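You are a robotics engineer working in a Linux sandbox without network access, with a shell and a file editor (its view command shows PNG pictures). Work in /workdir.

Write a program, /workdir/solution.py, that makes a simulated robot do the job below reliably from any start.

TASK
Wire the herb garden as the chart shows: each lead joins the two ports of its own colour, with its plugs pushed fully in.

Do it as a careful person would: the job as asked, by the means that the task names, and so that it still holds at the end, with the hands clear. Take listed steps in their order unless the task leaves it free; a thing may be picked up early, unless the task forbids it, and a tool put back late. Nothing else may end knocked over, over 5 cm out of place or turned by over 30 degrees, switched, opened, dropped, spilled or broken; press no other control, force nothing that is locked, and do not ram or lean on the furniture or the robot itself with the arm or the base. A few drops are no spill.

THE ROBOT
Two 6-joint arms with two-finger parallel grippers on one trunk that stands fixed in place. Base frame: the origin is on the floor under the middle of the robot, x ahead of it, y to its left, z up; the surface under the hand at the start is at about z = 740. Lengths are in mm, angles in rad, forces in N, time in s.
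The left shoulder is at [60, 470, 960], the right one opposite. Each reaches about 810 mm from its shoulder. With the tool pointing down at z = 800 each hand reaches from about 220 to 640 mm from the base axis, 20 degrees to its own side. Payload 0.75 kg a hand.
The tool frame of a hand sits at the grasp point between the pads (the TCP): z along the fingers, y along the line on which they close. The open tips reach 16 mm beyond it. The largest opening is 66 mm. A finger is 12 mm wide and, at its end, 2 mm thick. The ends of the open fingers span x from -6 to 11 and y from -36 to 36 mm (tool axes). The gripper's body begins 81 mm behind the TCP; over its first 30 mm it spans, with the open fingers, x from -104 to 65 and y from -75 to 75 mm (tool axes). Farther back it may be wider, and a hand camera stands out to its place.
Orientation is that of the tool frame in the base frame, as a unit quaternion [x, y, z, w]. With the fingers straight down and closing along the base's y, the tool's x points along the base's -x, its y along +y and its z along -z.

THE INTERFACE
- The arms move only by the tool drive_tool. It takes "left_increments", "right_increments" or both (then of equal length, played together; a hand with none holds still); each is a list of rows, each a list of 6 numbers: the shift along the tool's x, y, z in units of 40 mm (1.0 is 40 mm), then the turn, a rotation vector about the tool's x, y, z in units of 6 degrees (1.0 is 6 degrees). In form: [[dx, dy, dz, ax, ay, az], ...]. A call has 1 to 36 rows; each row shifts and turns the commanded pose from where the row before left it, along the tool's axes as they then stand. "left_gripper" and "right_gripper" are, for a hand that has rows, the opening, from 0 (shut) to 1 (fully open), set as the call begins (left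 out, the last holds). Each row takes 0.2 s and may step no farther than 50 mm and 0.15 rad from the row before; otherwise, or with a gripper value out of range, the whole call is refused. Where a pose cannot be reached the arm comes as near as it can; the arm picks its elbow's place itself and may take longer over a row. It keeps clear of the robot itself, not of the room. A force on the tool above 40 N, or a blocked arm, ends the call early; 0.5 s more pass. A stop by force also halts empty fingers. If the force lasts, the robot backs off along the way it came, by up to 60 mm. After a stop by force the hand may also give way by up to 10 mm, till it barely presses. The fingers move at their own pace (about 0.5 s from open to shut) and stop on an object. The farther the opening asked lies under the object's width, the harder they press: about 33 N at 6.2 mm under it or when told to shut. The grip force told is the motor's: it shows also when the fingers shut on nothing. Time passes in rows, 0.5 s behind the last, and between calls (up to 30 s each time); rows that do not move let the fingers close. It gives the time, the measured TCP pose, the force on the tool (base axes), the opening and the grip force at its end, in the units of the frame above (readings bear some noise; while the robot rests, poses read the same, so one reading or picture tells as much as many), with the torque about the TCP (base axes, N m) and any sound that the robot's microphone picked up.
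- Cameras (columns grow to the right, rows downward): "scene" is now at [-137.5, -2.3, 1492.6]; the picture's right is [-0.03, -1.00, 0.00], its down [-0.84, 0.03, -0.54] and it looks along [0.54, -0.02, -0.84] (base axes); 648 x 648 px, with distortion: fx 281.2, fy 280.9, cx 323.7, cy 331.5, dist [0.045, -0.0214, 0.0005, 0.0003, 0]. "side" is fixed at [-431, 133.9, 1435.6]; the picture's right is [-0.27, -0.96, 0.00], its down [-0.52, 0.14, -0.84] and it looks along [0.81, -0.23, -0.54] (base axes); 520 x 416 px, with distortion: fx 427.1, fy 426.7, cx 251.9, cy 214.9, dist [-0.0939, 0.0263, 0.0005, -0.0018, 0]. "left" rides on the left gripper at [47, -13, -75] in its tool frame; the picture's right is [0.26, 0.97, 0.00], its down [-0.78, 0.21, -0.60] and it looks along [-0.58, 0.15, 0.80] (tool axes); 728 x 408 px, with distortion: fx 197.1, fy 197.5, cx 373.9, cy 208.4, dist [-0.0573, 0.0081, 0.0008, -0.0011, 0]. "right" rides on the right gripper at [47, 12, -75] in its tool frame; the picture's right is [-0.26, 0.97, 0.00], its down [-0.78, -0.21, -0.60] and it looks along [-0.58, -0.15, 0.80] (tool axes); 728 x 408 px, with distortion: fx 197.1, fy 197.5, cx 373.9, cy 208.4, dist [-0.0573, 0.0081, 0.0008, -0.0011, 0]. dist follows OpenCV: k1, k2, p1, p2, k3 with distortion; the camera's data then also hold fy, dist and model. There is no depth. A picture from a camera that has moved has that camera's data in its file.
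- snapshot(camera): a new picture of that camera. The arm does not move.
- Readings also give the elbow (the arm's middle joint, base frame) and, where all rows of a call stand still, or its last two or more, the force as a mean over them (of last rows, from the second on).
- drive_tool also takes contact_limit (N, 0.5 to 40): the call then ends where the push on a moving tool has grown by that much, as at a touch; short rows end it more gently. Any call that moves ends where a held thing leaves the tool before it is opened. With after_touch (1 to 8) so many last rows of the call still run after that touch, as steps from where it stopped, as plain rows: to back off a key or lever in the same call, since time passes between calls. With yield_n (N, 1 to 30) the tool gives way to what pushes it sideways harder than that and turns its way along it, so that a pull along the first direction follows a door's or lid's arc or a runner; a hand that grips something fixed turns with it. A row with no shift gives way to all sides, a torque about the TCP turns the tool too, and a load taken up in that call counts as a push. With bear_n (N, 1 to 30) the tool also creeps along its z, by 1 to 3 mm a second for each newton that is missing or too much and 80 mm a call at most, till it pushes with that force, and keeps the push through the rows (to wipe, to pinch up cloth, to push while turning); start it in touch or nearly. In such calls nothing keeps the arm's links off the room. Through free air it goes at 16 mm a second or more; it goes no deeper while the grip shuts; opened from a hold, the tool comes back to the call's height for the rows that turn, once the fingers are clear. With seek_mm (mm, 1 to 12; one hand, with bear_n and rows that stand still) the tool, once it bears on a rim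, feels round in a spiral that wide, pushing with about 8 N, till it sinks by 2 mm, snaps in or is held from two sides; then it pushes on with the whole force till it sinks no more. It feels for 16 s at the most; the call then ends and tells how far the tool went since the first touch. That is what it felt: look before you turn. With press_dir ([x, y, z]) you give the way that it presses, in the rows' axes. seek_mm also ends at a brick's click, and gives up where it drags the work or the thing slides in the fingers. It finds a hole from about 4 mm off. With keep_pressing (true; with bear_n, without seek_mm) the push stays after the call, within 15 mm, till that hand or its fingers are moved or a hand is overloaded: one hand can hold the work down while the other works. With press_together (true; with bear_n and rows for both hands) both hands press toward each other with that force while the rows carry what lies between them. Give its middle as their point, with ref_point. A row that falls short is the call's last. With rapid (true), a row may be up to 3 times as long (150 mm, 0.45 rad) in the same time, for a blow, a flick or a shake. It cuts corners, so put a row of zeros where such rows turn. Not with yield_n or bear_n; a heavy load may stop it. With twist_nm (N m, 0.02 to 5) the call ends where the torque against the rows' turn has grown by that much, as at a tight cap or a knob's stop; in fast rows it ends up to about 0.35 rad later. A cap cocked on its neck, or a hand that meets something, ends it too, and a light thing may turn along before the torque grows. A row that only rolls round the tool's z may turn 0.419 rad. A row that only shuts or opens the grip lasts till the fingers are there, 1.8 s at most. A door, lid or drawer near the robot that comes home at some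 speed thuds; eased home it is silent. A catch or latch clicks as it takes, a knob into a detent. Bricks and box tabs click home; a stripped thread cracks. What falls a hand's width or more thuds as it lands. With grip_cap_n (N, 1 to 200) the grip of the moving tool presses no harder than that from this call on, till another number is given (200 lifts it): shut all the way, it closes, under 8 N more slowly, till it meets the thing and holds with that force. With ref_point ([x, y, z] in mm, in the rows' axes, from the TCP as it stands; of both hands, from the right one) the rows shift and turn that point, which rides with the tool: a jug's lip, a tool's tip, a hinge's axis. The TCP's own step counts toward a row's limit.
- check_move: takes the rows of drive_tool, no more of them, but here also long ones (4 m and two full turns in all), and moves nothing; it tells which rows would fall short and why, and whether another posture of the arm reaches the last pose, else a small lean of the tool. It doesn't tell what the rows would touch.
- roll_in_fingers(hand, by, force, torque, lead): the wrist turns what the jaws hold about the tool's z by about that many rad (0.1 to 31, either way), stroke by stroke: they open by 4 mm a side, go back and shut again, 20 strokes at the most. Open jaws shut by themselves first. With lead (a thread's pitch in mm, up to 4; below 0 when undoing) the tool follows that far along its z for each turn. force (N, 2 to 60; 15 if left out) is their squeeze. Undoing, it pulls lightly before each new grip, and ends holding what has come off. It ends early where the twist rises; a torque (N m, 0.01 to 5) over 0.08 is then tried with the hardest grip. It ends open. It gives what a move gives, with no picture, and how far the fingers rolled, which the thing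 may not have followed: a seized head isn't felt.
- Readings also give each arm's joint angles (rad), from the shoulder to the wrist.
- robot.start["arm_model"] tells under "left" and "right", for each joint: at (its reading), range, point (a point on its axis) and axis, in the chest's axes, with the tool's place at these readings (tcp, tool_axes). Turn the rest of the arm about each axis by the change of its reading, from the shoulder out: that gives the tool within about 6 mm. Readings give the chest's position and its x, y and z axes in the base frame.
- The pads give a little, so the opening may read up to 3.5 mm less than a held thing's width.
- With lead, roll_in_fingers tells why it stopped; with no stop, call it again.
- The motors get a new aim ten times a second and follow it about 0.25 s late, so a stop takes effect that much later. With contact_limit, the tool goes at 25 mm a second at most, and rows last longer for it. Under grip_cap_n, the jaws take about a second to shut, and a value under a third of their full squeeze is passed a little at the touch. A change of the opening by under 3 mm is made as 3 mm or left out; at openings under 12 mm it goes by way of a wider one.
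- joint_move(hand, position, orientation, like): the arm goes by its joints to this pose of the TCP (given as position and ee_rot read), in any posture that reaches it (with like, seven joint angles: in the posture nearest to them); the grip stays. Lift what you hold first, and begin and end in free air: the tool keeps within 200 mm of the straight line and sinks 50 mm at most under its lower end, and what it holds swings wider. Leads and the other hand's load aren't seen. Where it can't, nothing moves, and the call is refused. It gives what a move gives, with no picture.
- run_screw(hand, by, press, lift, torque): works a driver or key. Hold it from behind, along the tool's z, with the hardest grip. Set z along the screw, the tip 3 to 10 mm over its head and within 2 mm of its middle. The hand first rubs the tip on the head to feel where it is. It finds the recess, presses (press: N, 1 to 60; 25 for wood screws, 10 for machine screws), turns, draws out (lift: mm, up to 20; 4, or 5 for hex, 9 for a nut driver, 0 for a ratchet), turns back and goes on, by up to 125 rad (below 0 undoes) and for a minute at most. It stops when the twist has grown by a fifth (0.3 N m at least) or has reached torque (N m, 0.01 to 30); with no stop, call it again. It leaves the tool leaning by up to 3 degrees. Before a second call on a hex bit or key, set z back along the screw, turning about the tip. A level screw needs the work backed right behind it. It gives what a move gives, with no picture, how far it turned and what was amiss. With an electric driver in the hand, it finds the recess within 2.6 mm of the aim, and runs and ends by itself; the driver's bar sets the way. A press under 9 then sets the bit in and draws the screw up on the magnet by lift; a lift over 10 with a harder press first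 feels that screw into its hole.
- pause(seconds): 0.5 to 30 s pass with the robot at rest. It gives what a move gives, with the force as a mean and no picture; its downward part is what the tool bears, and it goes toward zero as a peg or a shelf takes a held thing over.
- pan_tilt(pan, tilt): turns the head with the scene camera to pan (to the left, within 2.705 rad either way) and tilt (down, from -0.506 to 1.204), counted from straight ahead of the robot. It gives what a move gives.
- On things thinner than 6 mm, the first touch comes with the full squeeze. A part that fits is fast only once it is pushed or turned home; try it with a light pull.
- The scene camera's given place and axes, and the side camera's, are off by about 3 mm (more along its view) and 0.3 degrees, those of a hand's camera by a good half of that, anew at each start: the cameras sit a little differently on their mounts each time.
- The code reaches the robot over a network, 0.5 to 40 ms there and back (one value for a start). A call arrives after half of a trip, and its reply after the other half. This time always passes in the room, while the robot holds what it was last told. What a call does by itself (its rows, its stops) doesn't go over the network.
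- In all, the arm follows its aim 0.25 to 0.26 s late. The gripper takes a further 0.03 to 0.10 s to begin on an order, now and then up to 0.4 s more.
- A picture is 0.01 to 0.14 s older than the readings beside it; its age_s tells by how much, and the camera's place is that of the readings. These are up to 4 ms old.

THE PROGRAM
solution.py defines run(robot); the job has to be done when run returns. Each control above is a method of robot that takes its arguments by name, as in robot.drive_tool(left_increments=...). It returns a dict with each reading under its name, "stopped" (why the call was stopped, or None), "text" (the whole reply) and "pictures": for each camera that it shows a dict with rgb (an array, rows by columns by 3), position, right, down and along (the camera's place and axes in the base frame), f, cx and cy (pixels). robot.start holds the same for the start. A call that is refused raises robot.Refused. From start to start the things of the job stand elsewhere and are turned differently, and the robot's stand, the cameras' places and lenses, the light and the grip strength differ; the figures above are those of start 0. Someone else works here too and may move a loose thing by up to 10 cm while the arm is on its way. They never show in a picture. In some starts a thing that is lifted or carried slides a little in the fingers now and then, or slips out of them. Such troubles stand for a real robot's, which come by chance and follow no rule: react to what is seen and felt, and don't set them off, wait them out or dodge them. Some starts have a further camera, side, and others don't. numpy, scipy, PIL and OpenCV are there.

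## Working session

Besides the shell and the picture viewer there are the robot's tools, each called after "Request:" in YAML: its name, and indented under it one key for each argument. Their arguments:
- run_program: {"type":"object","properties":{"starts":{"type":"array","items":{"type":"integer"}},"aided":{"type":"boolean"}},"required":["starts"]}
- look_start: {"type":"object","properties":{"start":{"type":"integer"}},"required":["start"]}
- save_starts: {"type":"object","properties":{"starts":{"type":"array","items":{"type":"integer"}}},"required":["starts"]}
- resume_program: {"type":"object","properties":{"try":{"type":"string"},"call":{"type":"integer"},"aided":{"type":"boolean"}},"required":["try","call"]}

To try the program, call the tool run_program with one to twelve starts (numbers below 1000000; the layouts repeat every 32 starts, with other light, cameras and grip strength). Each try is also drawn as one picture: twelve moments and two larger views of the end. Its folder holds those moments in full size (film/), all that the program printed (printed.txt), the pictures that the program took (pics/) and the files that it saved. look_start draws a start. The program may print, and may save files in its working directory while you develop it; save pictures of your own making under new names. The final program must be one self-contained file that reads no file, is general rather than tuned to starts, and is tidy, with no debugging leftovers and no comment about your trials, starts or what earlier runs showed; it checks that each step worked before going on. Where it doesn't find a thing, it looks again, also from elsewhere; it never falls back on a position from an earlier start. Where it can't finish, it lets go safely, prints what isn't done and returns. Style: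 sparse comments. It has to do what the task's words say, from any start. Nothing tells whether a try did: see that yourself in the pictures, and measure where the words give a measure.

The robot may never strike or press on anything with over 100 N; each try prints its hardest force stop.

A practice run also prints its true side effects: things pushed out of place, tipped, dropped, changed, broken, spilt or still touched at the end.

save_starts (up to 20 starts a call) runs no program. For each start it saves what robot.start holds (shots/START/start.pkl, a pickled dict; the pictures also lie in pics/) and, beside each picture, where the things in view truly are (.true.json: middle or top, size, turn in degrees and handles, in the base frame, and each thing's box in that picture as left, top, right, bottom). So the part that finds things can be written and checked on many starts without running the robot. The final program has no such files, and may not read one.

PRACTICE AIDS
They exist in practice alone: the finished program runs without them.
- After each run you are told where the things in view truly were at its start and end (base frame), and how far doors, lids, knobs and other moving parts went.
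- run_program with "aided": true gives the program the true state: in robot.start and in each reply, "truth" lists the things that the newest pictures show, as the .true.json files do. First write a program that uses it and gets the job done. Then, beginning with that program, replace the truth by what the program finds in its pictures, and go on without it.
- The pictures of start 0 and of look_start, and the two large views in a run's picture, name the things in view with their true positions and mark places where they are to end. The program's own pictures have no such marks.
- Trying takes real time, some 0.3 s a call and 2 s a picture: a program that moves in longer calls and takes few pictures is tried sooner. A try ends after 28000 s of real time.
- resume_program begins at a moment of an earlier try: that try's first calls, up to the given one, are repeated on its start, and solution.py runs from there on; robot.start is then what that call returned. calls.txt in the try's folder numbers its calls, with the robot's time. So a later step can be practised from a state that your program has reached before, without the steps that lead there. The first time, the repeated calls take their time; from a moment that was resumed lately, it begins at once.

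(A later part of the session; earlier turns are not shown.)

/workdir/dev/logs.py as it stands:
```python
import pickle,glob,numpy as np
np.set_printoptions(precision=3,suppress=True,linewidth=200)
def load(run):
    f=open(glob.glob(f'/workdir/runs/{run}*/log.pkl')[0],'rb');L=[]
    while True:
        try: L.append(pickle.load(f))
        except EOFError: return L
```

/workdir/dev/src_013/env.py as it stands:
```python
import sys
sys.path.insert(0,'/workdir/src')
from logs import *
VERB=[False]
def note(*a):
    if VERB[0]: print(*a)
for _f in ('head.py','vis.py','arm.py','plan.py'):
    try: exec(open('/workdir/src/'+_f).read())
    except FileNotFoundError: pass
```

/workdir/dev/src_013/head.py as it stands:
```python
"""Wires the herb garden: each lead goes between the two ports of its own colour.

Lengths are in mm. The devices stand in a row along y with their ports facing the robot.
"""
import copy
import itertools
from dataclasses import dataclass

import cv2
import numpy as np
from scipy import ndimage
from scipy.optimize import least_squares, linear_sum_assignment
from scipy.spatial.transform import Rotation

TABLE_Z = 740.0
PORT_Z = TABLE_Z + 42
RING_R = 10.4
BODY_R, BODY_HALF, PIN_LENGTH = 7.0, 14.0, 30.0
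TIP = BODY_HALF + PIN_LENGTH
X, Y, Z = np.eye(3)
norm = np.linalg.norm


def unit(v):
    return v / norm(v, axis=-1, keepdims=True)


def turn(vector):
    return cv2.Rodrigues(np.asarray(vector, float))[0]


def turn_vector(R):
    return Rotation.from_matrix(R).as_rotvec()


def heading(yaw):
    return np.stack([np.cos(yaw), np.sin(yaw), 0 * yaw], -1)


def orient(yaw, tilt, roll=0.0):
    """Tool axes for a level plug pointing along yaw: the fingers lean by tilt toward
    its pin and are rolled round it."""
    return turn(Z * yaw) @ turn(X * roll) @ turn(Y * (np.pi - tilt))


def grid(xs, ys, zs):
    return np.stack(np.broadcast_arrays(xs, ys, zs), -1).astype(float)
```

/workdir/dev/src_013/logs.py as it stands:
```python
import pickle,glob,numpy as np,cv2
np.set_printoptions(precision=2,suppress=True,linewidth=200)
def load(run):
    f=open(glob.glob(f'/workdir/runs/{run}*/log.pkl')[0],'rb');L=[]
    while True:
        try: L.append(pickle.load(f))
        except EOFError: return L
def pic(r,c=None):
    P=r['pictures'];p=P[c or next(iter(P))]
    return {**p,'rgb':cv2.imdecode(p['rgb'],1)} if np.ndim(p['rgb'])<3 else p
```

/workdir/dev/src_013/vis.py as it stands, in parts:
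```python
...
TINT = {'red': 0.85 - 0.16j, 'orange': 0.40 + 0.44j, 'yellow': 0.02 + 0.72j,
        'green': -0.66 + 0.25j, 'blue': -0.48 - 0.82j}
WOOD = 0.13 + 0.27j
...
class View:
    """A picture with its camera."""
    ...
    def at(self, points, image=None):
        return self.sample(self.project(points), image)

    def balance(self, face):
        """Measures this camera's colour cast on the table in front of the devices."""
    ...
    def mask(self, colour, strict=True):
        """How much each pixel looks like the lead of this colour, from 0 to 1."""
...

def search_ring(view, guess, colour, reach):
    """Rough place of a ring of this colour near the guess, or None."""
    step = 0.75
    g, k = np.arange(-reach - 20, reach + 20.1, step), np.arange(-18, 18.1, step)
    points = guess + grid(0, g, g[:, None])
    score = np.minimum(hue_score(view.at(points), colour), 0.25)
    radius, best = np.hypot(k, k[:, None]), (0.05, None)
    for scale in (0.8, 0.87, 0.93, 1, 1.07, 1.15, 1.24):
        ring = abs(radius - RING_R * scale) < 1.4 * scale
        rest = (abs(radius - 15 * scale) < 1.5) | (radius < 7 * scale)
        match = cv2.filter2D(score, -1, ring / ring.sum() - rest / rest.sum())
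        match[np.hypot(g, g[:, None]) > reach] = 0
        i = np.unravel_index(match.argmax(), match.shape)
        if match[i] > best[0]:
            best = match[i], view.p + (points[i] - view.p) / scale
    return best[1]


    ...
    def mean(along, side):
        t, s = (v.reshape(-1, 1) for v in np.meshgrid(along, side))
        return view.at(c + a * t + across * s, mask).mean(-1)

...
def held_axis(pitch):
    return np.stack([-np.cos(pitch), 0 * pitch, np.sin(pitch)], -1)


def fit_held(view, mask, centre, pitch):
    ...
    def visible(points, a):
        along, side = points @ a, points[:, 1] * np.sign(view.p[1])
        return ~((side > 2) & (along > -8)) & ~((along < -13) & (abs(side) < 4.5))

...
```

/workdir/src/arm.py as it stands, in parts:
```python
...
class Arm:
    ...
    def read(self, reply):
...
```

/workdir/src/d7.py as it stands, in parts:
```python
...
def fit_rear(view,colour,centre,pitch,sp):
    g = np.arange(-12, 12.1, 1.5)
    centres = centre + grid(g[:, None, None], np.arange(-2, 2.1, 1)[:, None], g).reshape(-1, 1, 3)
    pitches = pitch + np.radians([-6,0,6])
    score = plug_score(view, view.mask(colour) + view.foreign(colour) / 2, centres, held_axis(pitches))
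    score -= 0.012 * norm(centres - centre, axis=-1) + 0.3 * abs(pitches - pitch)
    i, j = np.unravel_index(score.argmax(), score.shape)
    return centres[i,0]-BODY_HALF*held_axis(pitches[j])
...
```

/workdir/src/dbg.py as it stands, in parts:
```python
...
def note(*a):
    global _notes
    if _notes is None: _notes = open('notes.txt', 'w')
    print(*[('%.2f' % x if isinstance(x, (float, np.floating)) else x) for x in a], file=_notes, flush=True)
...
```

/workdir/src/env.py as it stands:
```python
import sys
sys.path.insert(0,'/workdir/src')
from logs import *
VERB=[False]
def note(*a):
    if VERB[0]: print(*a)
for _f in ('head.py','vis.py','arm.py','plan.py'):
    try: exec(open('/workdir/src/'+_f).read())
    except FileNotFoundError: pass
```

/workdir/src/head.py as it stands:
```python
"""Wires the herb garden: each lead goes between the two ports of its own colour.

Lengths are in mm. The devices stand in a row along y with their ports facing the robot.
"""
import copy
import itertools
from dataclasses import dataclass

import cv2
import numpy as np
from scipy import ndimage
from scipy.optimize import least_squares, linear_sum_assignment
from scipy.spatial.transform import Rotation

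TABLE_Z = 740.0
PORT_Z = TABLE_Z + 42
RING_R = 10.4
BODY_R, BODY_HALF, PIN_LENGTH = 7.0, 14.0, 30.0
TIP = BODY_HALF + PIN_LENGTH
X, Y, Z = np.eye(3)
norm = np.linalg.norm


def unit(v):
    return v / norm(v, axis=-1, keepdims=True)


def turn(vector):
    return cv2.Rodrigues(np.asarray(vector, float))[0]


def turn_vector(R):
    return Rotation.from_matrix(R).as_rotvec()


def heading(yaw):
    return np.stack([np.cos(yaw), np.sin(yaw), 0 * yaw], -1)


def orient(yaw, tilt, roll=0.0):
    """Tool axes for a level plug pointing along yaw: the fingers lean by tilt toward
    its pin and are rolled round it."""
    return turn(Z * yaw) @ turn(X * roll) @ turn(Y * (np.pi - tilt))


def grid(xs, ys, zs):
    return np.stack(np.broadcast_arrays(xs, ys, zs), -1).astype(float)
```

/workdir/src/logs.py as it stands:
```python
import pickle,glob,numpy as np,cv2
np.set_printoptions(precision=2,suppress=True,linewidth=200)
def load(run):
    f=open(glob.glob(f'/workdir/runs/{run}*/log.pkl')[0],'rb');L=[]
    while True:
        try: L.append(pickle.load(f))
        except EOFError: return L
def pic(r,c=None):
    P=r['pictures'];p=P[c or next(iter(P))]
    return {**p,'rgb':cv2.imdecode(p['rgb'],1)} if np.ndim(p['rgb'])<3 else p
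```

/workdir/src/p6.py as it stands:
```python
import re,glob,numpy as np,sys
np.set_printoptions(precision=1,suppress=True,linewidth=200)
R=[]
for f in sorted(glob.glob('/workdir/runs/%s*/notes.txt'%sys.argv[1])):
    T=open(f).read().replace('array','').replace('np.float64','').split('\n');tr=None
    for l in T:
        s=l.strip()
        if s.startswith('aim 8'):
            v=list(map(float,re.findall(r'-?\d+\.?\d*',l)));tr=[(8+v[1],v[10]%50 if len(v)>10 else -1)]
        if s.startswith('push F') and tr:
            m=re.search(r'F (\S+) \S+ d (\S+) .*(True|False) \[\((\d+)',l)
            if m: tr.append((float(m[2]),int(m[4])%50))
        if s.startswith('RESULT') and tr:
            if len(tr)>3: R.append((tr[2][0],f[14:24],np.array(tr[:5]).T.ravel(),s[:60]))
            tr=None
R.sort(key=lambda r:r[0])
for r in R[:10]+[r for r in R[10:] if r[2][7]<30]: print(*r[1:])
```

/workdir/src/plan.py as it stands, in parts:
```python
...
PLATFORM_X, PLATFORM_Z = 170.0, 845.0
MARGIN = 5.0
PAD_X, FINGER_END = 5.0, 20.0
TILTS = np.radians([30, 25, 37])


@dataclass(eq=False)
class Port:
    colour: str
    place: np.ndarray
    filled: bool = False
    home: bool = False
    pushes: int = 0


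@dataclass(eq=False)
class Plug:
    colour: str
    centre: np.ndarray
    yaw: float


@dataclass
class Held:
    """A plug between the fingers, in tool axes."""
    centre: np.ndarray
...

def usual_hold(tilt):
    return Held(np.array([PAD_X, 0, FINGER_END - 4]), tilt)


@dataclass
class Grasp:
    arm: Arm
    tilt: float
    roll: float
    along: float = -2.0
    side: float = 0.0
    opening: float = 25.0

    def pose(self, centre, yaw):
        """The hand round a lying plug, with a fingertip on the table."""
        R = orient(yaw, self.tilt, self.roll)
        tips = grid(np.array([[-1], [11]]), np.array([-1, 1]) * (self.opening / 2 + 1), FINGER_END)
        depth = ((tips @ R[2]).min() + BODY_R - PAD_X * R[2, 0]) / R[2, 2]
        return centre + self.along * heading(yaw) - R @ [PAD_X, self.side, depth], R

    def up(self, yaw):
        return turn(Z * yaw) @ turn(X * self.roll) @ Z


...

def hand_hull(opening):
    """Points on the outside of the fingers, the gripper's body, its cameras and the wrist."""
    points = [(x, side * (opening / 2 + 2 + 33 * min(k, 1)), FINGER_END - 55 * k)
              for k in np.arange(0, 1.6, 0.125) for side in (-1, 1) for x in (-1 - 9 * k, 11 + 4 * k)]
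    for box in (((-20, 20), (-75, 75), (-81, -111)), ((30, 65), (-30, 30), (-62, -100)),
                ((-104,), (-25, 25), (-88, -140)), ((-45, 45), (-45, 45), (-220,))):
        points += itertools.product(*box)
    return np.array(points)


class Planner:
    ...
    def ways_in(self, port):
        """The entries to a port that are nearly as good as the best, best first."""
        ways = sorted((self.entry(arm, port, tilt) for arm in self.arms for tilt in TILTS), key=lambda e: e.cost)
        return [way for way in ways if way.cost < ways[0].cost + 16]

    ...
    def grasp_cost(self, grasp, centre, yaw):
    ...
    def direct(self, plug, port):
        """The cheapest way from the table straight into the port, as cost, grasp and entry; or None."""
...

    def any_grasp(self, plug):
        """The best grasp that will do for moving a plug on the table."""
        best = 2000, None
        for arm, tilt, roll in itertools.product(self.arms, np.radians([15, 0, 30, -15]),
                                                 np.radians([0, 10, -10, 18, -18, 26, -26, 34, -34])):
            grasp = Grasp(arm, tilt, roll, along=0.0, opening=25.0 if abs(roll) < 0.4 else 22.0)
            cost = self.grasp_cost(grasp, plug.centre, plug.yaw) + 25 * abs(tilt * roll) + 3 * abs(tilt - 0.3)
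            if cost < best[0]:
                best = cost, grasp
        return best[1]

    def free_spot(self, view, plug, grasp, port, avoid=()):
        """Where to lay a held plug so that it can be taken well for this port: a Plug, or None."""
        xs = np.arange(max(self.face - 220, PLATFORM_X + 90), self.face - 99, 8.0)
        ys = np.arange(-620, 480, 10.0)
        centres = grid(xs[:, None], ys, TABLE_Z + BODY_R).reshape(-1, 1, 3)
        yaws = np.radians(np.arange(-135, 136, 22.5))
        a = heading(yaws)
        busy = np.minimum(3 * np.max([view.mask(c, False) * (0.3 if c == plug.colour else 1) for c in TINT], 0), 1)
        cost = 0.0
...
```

```bash
cd /workdir/src; cat p1.py; python3 p1.py 017_start5 017_start3| cut -c1-330 | head -40
```

```text
import sys,re,glob
for run in sys.argv[1:]:
    print('==',run)
    cur=None
    for l in open(glob.glob(f'/workdir/runs/{run}*/notes.txt')[0]):
        l=l.replace('array','').replace('np.float64','')
        if l.startswith('PLUG'): 
            m=re.search(r"colour='(\w+)'.*\) (left|right) \[(.*?)\] \[(.*?)\]",l);head=f"{m[1][:3]} {m[2][0]} {re.sub(' +',' ',m[3])} y{m[4].split()[1]}";tr=[]
        elif l.strip().startswith('held ('):
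            held=re.findall(r'-?[\d.]+',l)[:4]
        elif 'push F' in l:
            m=re.search(r'F (\S+) \S+ d (\S+) .*(True|False) \[\((\d+)',l)
            if m: tr.append(f"{int(m[4])%50}{'*' if m[3]=='True' else ''}")
            last=m
        elif 'RESULT' in l:
            print(head,'h',*held,'|',' '.join(tr[:22]),'F',last[1],'d',last[2],'gap',l.split()[2]);tr=[]
== 017_start5
blu r 30. 0. -6. y-330. h 8.3 -0.1 13. 26.3 | 35 39 40 42 45 48 48 48 48 48 48 48 48 48 48 48 48 48 48 48 48 48 F 33 d 26.53 gap 3.38
blu r 30. 0. -6. y-330. h 5.5 -0.4 11.3 3.4 | 47 F 6.00 d 20.89 gap 3.99
blu r 30. 0. -6. y-330. h 5.7 -0.3 10.1 5.7 | 47 F 6.00 d 23.18 gap 3.62
red l 30. -8. 6. y306. h 2.9 -1.7 15.9 24.4 | 30 33 37 39 40 41 41 43 45 49 1* 1* 1* F 18.00 d 38.07 gap 0.11
yel l 30. 0. 0. y170. h 1.7 -2. 14.3 32.6 | 33 35 37 39 40 41 44 47 1* 1* 1* F 18.00 d 33.72 gap 2.06
yel l 30. 0. 0. y170. h 1.2 -2.1 13. 11.7 | 1 F 6.00 d 31.71 gap 0.93
blu r 37. -8. 18. y-46. h 6.5 -0.3 16.4 39.7 | 32 37 39 40 41 42 44 47 47 47 47 47 47 47 47 47 47 47 F 33 d 31.86 gap 3.45
blu r 37. -8. 18. y-46. h 5.5 -0.7 17.7 37.7 | 48 48 0* 1* 1* F 15.00 d 32.82 gap -0.08
red r 30. 0. 18. y-4. h 2.5 -0.3 16.7 29.0 | 33 39 41 44 47 1* 1* 1* F 12.00 d 33.53 gap 0.64
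gre r 25. 0. 0. y-238. h -3. -0.6 17.8 22.2 | 33 38 40 40 41 43 46 49 1* 1* F 12.00 d 32.74 gap 1.47
ora r  30. 0. -12. y-430. h 3.1 -0. 14. 31.6 | 35 39 41 42 45 47 0* 1* 1* F 12.00 d 30.85 gap 0.51
yel l  30. 0. -18. y38. h 0.3 -1.5 15.1 30.4 | 36 40 42 44 47 1* 1* F 9.00 d 31.33 gap 1.03
ora r 30. 0. 12. y-88. h 2.8 -0.1 15.3 30.9 | 33 39 41 42 43 46 1* 1* F 12.00 d 31.99 gap 0.70
== 017_start3
blu r 37. -8. 12. y-98. h 10.1 -1.4 15.5 36.6 | 33 38 40 41 43 45 48 0* 0* F 12.00 d 29.72 gap 0.62
red r 30. 15. 18. y-56. h 2.2 -1. 21.3 30.0 | 32 38 40 40 41 45 1* 1* F 15.00 d 33.30 gap 0.84
yel l  30. 0. -12. y114. h 3.4 -0.5 14.4 29.8 | 37 40 43 44 46 49 1* 1* 1* F 12.00 d 31.38 gap 2.24
yel l  30. 0. -12. y114. h 0.2 -0.5 18.6 24.5 | 1 1 1 1 1 1 1 1 1 1 1 1 1 F 33 d 39.52 gap 0.65
gre r  30. -15. 0. y-180. h -0.1 -0.6 19.5 37.5 | 28 34 39 44 47 0* 1* 1* F 9.00 d 33.85 gap 0.13
gre r 30. 0. 0. y-288. h 3.4 -0.8 17. 29.3 | 32 37 40 41 42 44 48 1* 1* F 12.00 d 30.73 gap 2.08
gre r 30. 0. 0. y-288. h 2.2 -1.3 14.8 7.8 | 1 F 6.00 d 23.23 gap 1.63
blu r 30. 0. -6. y-376. h 6.5 -0.9 15. 29.5 | 37 40 43 45 48 1* 1* F 6.00 d 28.46 gap 0.25
yel r  30. -15. 18. y-14. h 3.1 -0.8 20.5 29.5 | 34 38 40 41 43 47 1* 1* F 12.00 d 31.80 gap 1.25
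red l 30. 0. 0. y252. h 3.2 -0.5 13.1 30.2 | 33 35 36 38 40 41 44 48 1* 1* 1* F 21.00 d 33.02 gap 1.78
ora r  30. 0. -12. y-478. h 5.1 -0.7 16.2 31.2 | 32 38 41 45 48 1* 1* F 6.00 d 29.74 gap 0.79
ora r 30. 0. 12. y-140. h 8.3 -0.6 15.1 30.6 | 31 33 36 38 39 40 40 41 41 43 44 45 46 47 47 47 47 47 47 47 47 47 F 33 d 31.92 gap 3.86
ora r 30. 0. 12. y-140. h 6.1 -1.3 16.2 33.7 | 47 47 48 48 48 48 48 48 48 48 48 48 48 48 48 48 48 47 47 47 47 47 F 33 d 32.42 gap 4.54
ora r 30. 0. 12. y-140. h 6.1 -1.3 16.2 33.7 | 47 47 47 48 48 48 48 48 48 48 48 48 47 48 47 47 47 47 47 47 47 47 F 33 d 31.21 gap 4.24
```

```bash
cd /workdir/src; python3 - <<'E'
s=open('vis.py').read()
s=s.replace('CP,PP,SP=0.012,0.3,[8,2,6,10]\n','').replace('CP * norm','0.012 * norm').replace('PP * abs','0.6 * abs').replace('np.array(SP)','np.array([8, 2, 4, 2])').replace("(along > -8))","(along > -11))")
s=s.replace('''def search_ring(''','''def fullness(view, colour, place):
    """How much it looks from afar as if a plug stood in this port, from 0 to 1."""
    points = place + grid(np.arange(-28, -13, 2.0)[:, None], np.arange(-10.5, 10.6, 1.5), 0)
    return np.convolve(view.at(points, view.mask(colour, False)).mean(0), np.ones(7) / 7, 'valid').max()


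def search_ring(''')
open('vis.py','w').write(s)
E
cat > t9.py <<'E'
from env import *
import re
for run in range(8):
    L=load(f'017_start{run}');T=open(f'/workdir/runs/017_start{run}/notes.txt').read()
    l=[x for x in T.split('\n') if x.startswith('ports [')][0]
    P=[(m[0],np.array([float(m[1]),float(m[2]),782])) for m in re.findall(r"'(\w+)', array\(\[\s*(-?[\d.]+),\s*(-?[\d.]+)",l)]
    full,empty,truth,wood=[],[],None,None;hist={}
    for name,k,r in L:
        truth=r.get('truth',truth)
        if name=='snapshot' and k['camera']=='scene':
            v=View(pic(r),wood or WOOD);wood=wood or v.balance(P[0][1][0])
            for i,(c,p) in enumerate(P):
                t=[t for t in truth if t['name']==c+' plug' and t['centre'][2]>775 and abs(t['centre'][1]-p[1])<15]
                (full if t else empty).append(fullness(v,c,p))
                if t: hist.setdefault(i,[]).append(int(t[0]['centre'][0]))
    print(run,'full',np.percentile(full,[0,2,10,50]),'empty',np.percentile(empty,[50,90,98,100]),[sorted(set(h)) for h in hist.values() if len(set(h))>1])
E
python3 t9.py; python3 p6.py 017 | tail -12 | cut -c1-600
```

```text
0 full [0.82 0.82 0.85 0.98] empty [0.   0.01 0.02 0.02] []
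1 full [0.06 0.12 0.77 0.95] empty [0.   0.03 0.14 0.14] []
2 full [0.93 0.93 0.94 1.  ] empty [0.   0.05 0.13 0.15] []
3 full [0.04 0.04 0.65 0.97] empty [0.   0.09 0.1  0.12] []
4 full [0.89 0.91 0.92 0.96] empty [0.   0.07 0.08 0.1 ] []
5 full [0.91 0.92 0.92 1.  ] empty [0.   0.03 0.06 0.06] []
6 full [0.81 0.82 0.89 0.96] empty [0.   0.05 0.06 0.12] []
7 full [0.93 0.95 0.96 0.98] empty [0.   0.02 0.02 0.07] []
017_start4 [ 3.6  4.7  6.2 11.1 20.8 23.  23.  25.  29.  37. ] RESULT orange 13.35 False [(485, -88, 780, 20, 139)] t 603.0
017_start2 [ 5.3  6.1  8.2 13.2 21.  21.  21.  22.  26.  32. ] RESULT green None False [] t 411.50
017_start2 [ 4.3  6.3  8.3 10.7 14.6 24.  25.  27.  29.  31. ] RESULT orange None False [(495, -434, 787, 2, 153)] t 919.40
017_start2 [ 4.2  7.2 10.2 13.4 14.8 30.  33.  36.  39.  40. ] RESULT green 10.40 False [(490, -134, 782, 96, 91)] t 703.10
017_start0 [ 6.5 10.1 11.2 13.  15.7 29.  33.  34.  36.  38. ] RESULT yellow 2.06 False [(451, 65, 782, 90, 90)] t 118.00
017_start3 [ 5.4  9.9 11.7 14.8 16.9 27.  31.  33.  36.  38. ] RESULT orange 3.86 False [(547, -142, 782, 87, 89)] t 1079.3
017_start6 [ 5.1  9.3 11.9 14.2 16.  28.  32.  34.  36.  38. ] RESULT orange 1.48 True [(501, -480, 782, 90, 90)] t 1072.30
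017_start6 [ 5.1  9.5 12.6 17.4 18.1 27.  32.  35.  39.  40. ] RESULT green 0.73 True [(501, -184, 782, 92, 90)] t 242.90
017_start6 [ 6.7 10.1 12.9 15.9 17.8 30.  33.  36.  39.  41. ] RESULT red 1.73 True [(501, 250, 782, 90, 90)] t 515.30
017_start5 [ 7.  10.5 13.  15.4 17.2 29.  33.  35.  37.  39. ] RESULT yellow 2.06 False [(501, 165, 782, 90, 90)] t 615.70
017_start1 [ 7.1 12.3 22.6 33.5 44.  20.  23.  29.  36.  41. ] RESULT yellow None False [] t 300.90
```

```bash
cd /workdir/src; cat > t9.py <<'E'
from env import *
import re
ims=[]
for run in (1,3):
    L=load(f'017_start{run}');T=open(f'/workdir/runs/017_start{run}/notes.txt').read()
    l=[x for x in T.split('\n') if x.startswith('ports [')][0]
    P=[(m[0],np.array([float(m[1]),float(m[2]),782])) for m in re.findall(r"'(\w+)', array\(\[\s*(-?[\d.]+),\s*(-?[\d.]+)",l)]
    truth,wood=None,None
    for n,(name,k,r) in enumerate(L):
        truth=r.get('truth',truth)
        if name=='snapshot' and k['camera']=='scene':
            v=View(pic(r),wood or WOOD);wood=wood or v.balance(P[0][1][0])
            for i,(c,p) in enumerate(P):
                t=[t for t in truth if t['name']==c+' plug' and t['centre'][2]>775 and abs(t['centre'][1]-p[1])<15]
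                f=fullness(v,c,p)
                if t and f<0.7: print(run,n,c,p,t[0]['centre'],round(f,2),end=';')
    print()
    ims.append(cv2.resize(v.rgb[250:370,200:500,::-1],None,fx=4,fy=4,interpolation=cv2.INTER_CUBIC))
cv2.imwrite('/workdir/dev/v.png',np.vstack(ims))
E
python3 t9.py | cut -c1-500
```

```text
1 217 red [558.  -6. 782.] [551.0, -8.0, 782.0] 0.07;1 265 red [558.  -6. 782.] [551.0, -8.0, 782.0] 0.06;1 302 red [558.  -6. 782.] [551.0, -8.0, 782.0] 0.33;
3 569 red [560. -56. 782.] [551.0, -58.0, 782.0] 0.05;3 569 blue [560. -98. 782.] [550.0, -100.0, 782.0] 0.5;3 622 red [560. -56. 782.] [551.0, -58.0, 782.0] 0.05;3 622 blue [560. -98. 782.] [550.0, -100.0, 782.0] 0.64;3 654 red [560. -56. 782.] [551.0, -58.0, 782.0] 0.04;3 654 blue [560. -98. 782.] [550.0, -100.0, 782.0] 0.65;3 672 red [560. -56. 782.] [551.0, -58.0, 782.0] 0.04;3 719 red [560. -56. 782.] [551.0, -58.0, 782.0] 0.05;[ WARN:0@1.468] global loadsave.cpp:1063 imwrite_ Unsupported depth image for selected encoder is fallbacked to CV_8U.
```

View /workdir/dev/v.png

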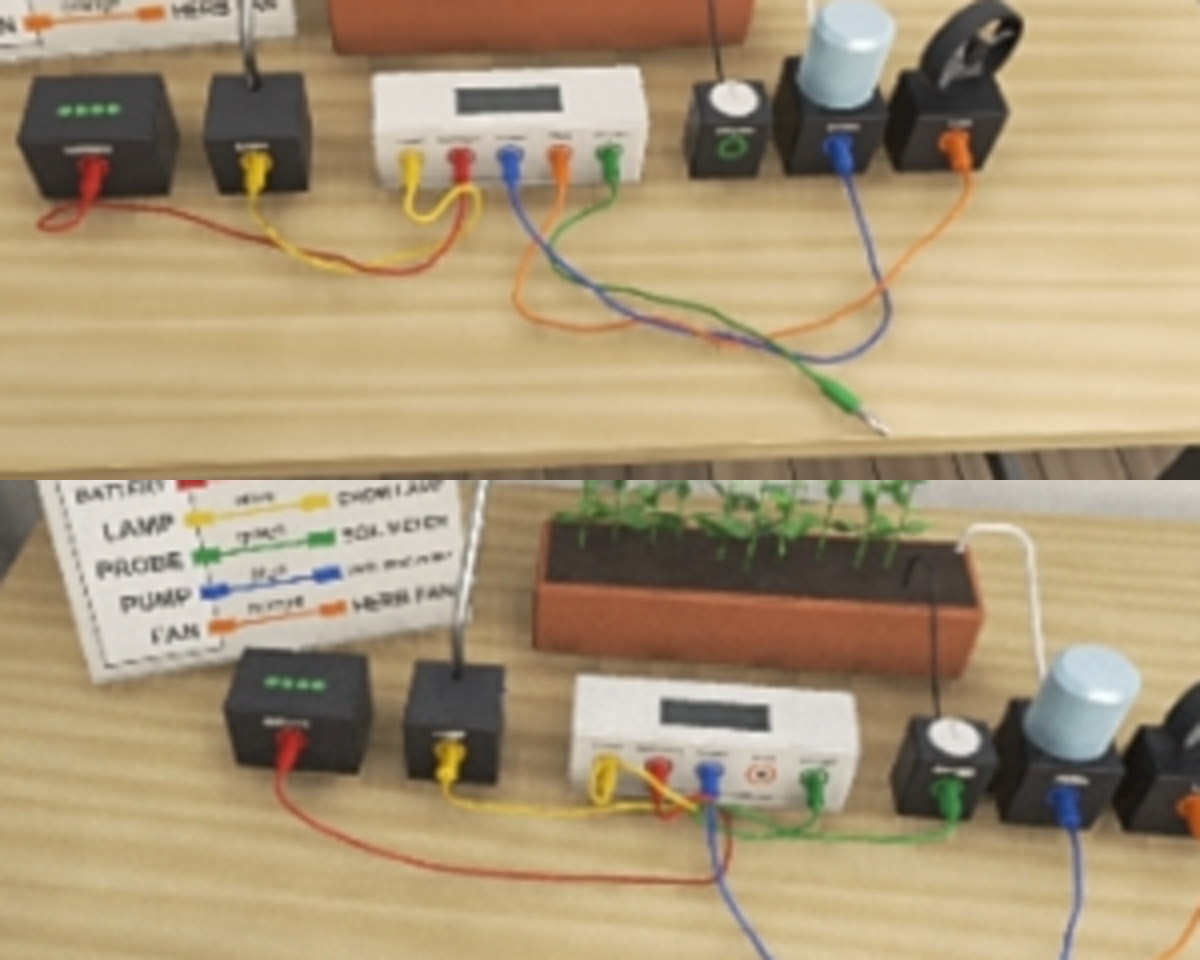

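```bash
cd /workdir/src; python3 - <<'E'
s=open('vis.py').read()
s=s.replace('''def fullness(view, colour, place):''','def fullness(view, mask, place):').replace("view.at(points, view.mask(colour, False)).mean(0)","view.at(points, mask).mean(0)")
open('vis.py','w').write(s)

s=open('plan.py').read()
def rep(a,b):
    global s
    assert s.count(a)==1,(s.count(a),a)
    s=s.replace(a,b)
rep('''PAD_X, FINGER_END = 5.0, 20.0
''','''PAD_X, FINGER_END = 5.0, 20.0
GRIP_AT = -6.0  # along the plug from its body's middle, so that the fingertips keep off the face
NEAR_FACE = 95.0
''')
rep('''    home: bool = False
    pushes: int = 0
''','''    home: bool = False
    snapped: bool = False
    entry: 'Entry' = None
    visits: int = 0
''')
rep('''    yaw: float


@dataclass
class Held''','''    yaw: float
    dip: float = 0.0


@dataclass
class Held''')
rep('''def usual_hold(tilt):
    return Held(np.array([PAD_X, 0, FINGER_END - 4]), tilt)
''','''def usual_hold(tilt, along=GRIP_AT):
    return Held([PAD_X, 0, FINGER_END - 4.5] - along * held_axis(tilt), tilt)
''')
rep('''class Grasp:
    arm: Arm
    tilt: float
    roll: float
    along: float = -2.0
    side: float = 0.0
    opening: float = 25.0
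''','''class Grasp:
    """With a flip of half a turn the pin points back toward the wrist."""
    arm: Arm
    tilt: float
    roll: float
    along: float = GRIP_AT
    side: float = 0.0
    opening: float = 25.0
    flip: float = 0.0
''')
rep('''        R = orient(yaw, self.tilt, self.roll)
''','''        R = orient(yaw + self.flip, self.tilt, self.roll)
''')
rep("R @ [PAD_X, self.side, depth], R","R @ [PAD_X, self.side * np.cos(self.flip), depth], R")
rep("return turn(Z * yaw) @ turn(X * self.roll) @ Z","return turn(Z * (yaw + self.flip)) @ turn(X * self.roll) @ Z")
rep('''        for arm, tilt, roll in itertools.product(self.arms, np.radians([15, 0, 30, -15]),
                                                 np.radians([0, 10, -10, 18, -18, 26, -26, 34, -34])):
            grasp = Grasp(arm, tilt, roll, along=0.0, opening=25.0 if abs(roll) < 0.4 else 22.0)
            cost = self.grasp_cost(grasp, plug.centre, plug.yaw) + 25 * abs(tilt * roll) + 3 * abs(tilt - 0.3)
''','''        for arm, flip, tilt, roll in itertools.product(self.arms, (0, np.pi), np.radians([15, 0, 30, -15]),
                                                       np.radians([0, 10, -10, 18, -18, 26, -26, 34, -34])):
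            grasp = Grasp(arm, tilt, roll, 0.0, opening=25.0 if abs(roll) < 0.4 else 22.0, flip=flip)
            cost = (self.grasp_cost(grasp, plug.centre, plug.yaw) + 25 * abs(tilt * roll) + 3 * abs(tilt - 0.3)
                    + 3 * flip + 20 * shunned(arm))
''')
rep("def any_grasp(self, plug):","def any_grasp(self, plug, shunned):")
old=s[s.index('    def free_spot('):]
new='''    def free_spot(self, view, plug, grasp, port, partner, avoid):
        """Where to lay a held plug so that it can be taken well for this port: a Plug, or None.

        A stiff lead that is pushed back toward its loose other end buckles and swings that end about.
        """
        xs = np.arange(max(self.face - 190, PLATFORM_X + 90), self.face - 99, 8.0)
        ys = np.arange(-620, 480, 10.0)
        centres = grid(xs[:, None], ys, TABLE_Z + BODY_R).reshape(-1, 1, 3)
        yaws = np.radians(np.arange(-112.5, 113, 22.5))
        a = heading(yaws)
        busy = np.minimum(3 * np.max([view.mask(c, False) * (0.3 if c == plug.colour else 1) for c in TINT], 0), 1)
        cost = 0.0
        for along, side in itertools.product(range(-24, 49, 6), range(-24, 25, 6)):
            weight = 1.0 if abs(along) < 19 and abs(side) < 19 else 0.3 if abs(side) < 13 else 0.05
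            cost = cost + weight * view.at(centres + along * a + side * np.cross(Z, a) - 3 * Z, busy)
        cost = 4 * cost + norm(centres - plug.centre, axis=-1) / 60 + 1.5 * (1 - a @ heading(plug.yaw))
        cost += np.maximum(centres[..., 0] - self.face + 140, 0) / 12 + norm(centres - port.place, axis=-1) / 100
        for place in avoid:
            cost[norm(centres[:, 0] - place, axis=-1) < 35] += 20
        for end in (p for p in self.ports if p.colour == plug.colour and p.filled):
            length = max(norm(plug.centre - end.place), norm(port.place - end.place) + 170)
            cost[norm(centres[:, 0] - end.place, axis=-1) > length] = np.inf
        if partner:
            cost += slack(plug, centres, partner) / 25
        stranded = 6 if partner and plug.centre[0] > self.face - NEAR_FACE else 45

        def within(arm, tilt, reach):
            wrist = centres - a * 210 * np.sin(tilt) + Z * 210 * np.cos(tilt)
            return norm(wrist - arm.shoulder, axis=-1) < reach

        cost[~within(grasp.arm, grasp.tilt * np.cos(grasp.flip), 590)] = np.inf
        beyond = ~np.any([within(way.arm, way.tilt, 575) for way in self.ways_in(port)], 0)
        cost += stranded * beyond
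        level = replace(grasp, roll=0.0)
        best = np.inf, None
        for k in np.argsort(cost, axis=None)[:600]:
            i, j = np.unravel_index(k, cost.shape)
            if cost[i, j] >= best[0]:
                break
            spot = Plug(plug.colour, centres[i, 0], yaws[j])
            total = cost[i, j] + 0.3 * self.grasp_cost(level, spot.centre, spot.yaw)
            if total < best[0] and not beyond[i, j]:
                onward = self.direct(spot, port)
                total += min(0.5 * onward[0], stranded) if onward else stranded
            if total < best[0]:
                best = total, spot
        note('   spot', best)  #D
        return best[1]
'''
s=s.replace(old,new)
rep('''def hand_hull(''','''def slack(plug, place, partner):
    """How much nearer to its lead's other end a plug comes when it is taken to this place."""
    return np.maximum(norm(plug.centre - partner.centre) - norm(place - partner.centre, axis=-1), 0)


def hand_hull(''')
open('plan.py','w').write(s)
s=open('head.py').read()
rep('import dataclass','import dataclass, replace')
open('head.py','w').write(s)
E
grep -n "hand_hull" -A8 plan.py | head -14
```

```text
89:def hand_hull(opening):
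90-    """Points on the outside of the fingers, the gripper's body, its cameras and the wrist."""
91-    points = [(x, side * (opening / 2 + 2 + 33 * min(k, 1)), FINGER_END - 55 * k)
92-              for k in np.arange(0, 1.6, 0.125) for side in (-1, 1) for x in (-1 - 9 * k, 11 + 4 * k)]
93-    for box in (((-20, 20), (-75, 75), (-81, -111)), ((30, 65), (-30, 30), (-62, -100)),
94-                ((-104,), (-25, 25), (-88, -140)), ((-45, 45), (-45, 45), (-220,))):
95-        points += itertools.product(*box)
96-    return np.array(points)
97-
--
113:        P = p + hand_hull(opening) @ R.T
114-        ahead, height = self.face - P[:, 0], P[:, 2] - TABLE_Z
115-        gaps = [np.maximum(ahead, height - 65), np.maximum(ahead + 8, height - 165), ahead + 25,
116-                np.maximum(P[:, 0] - PLATFORM_X, P[:, 2] - PLATFORM_Z)]
```

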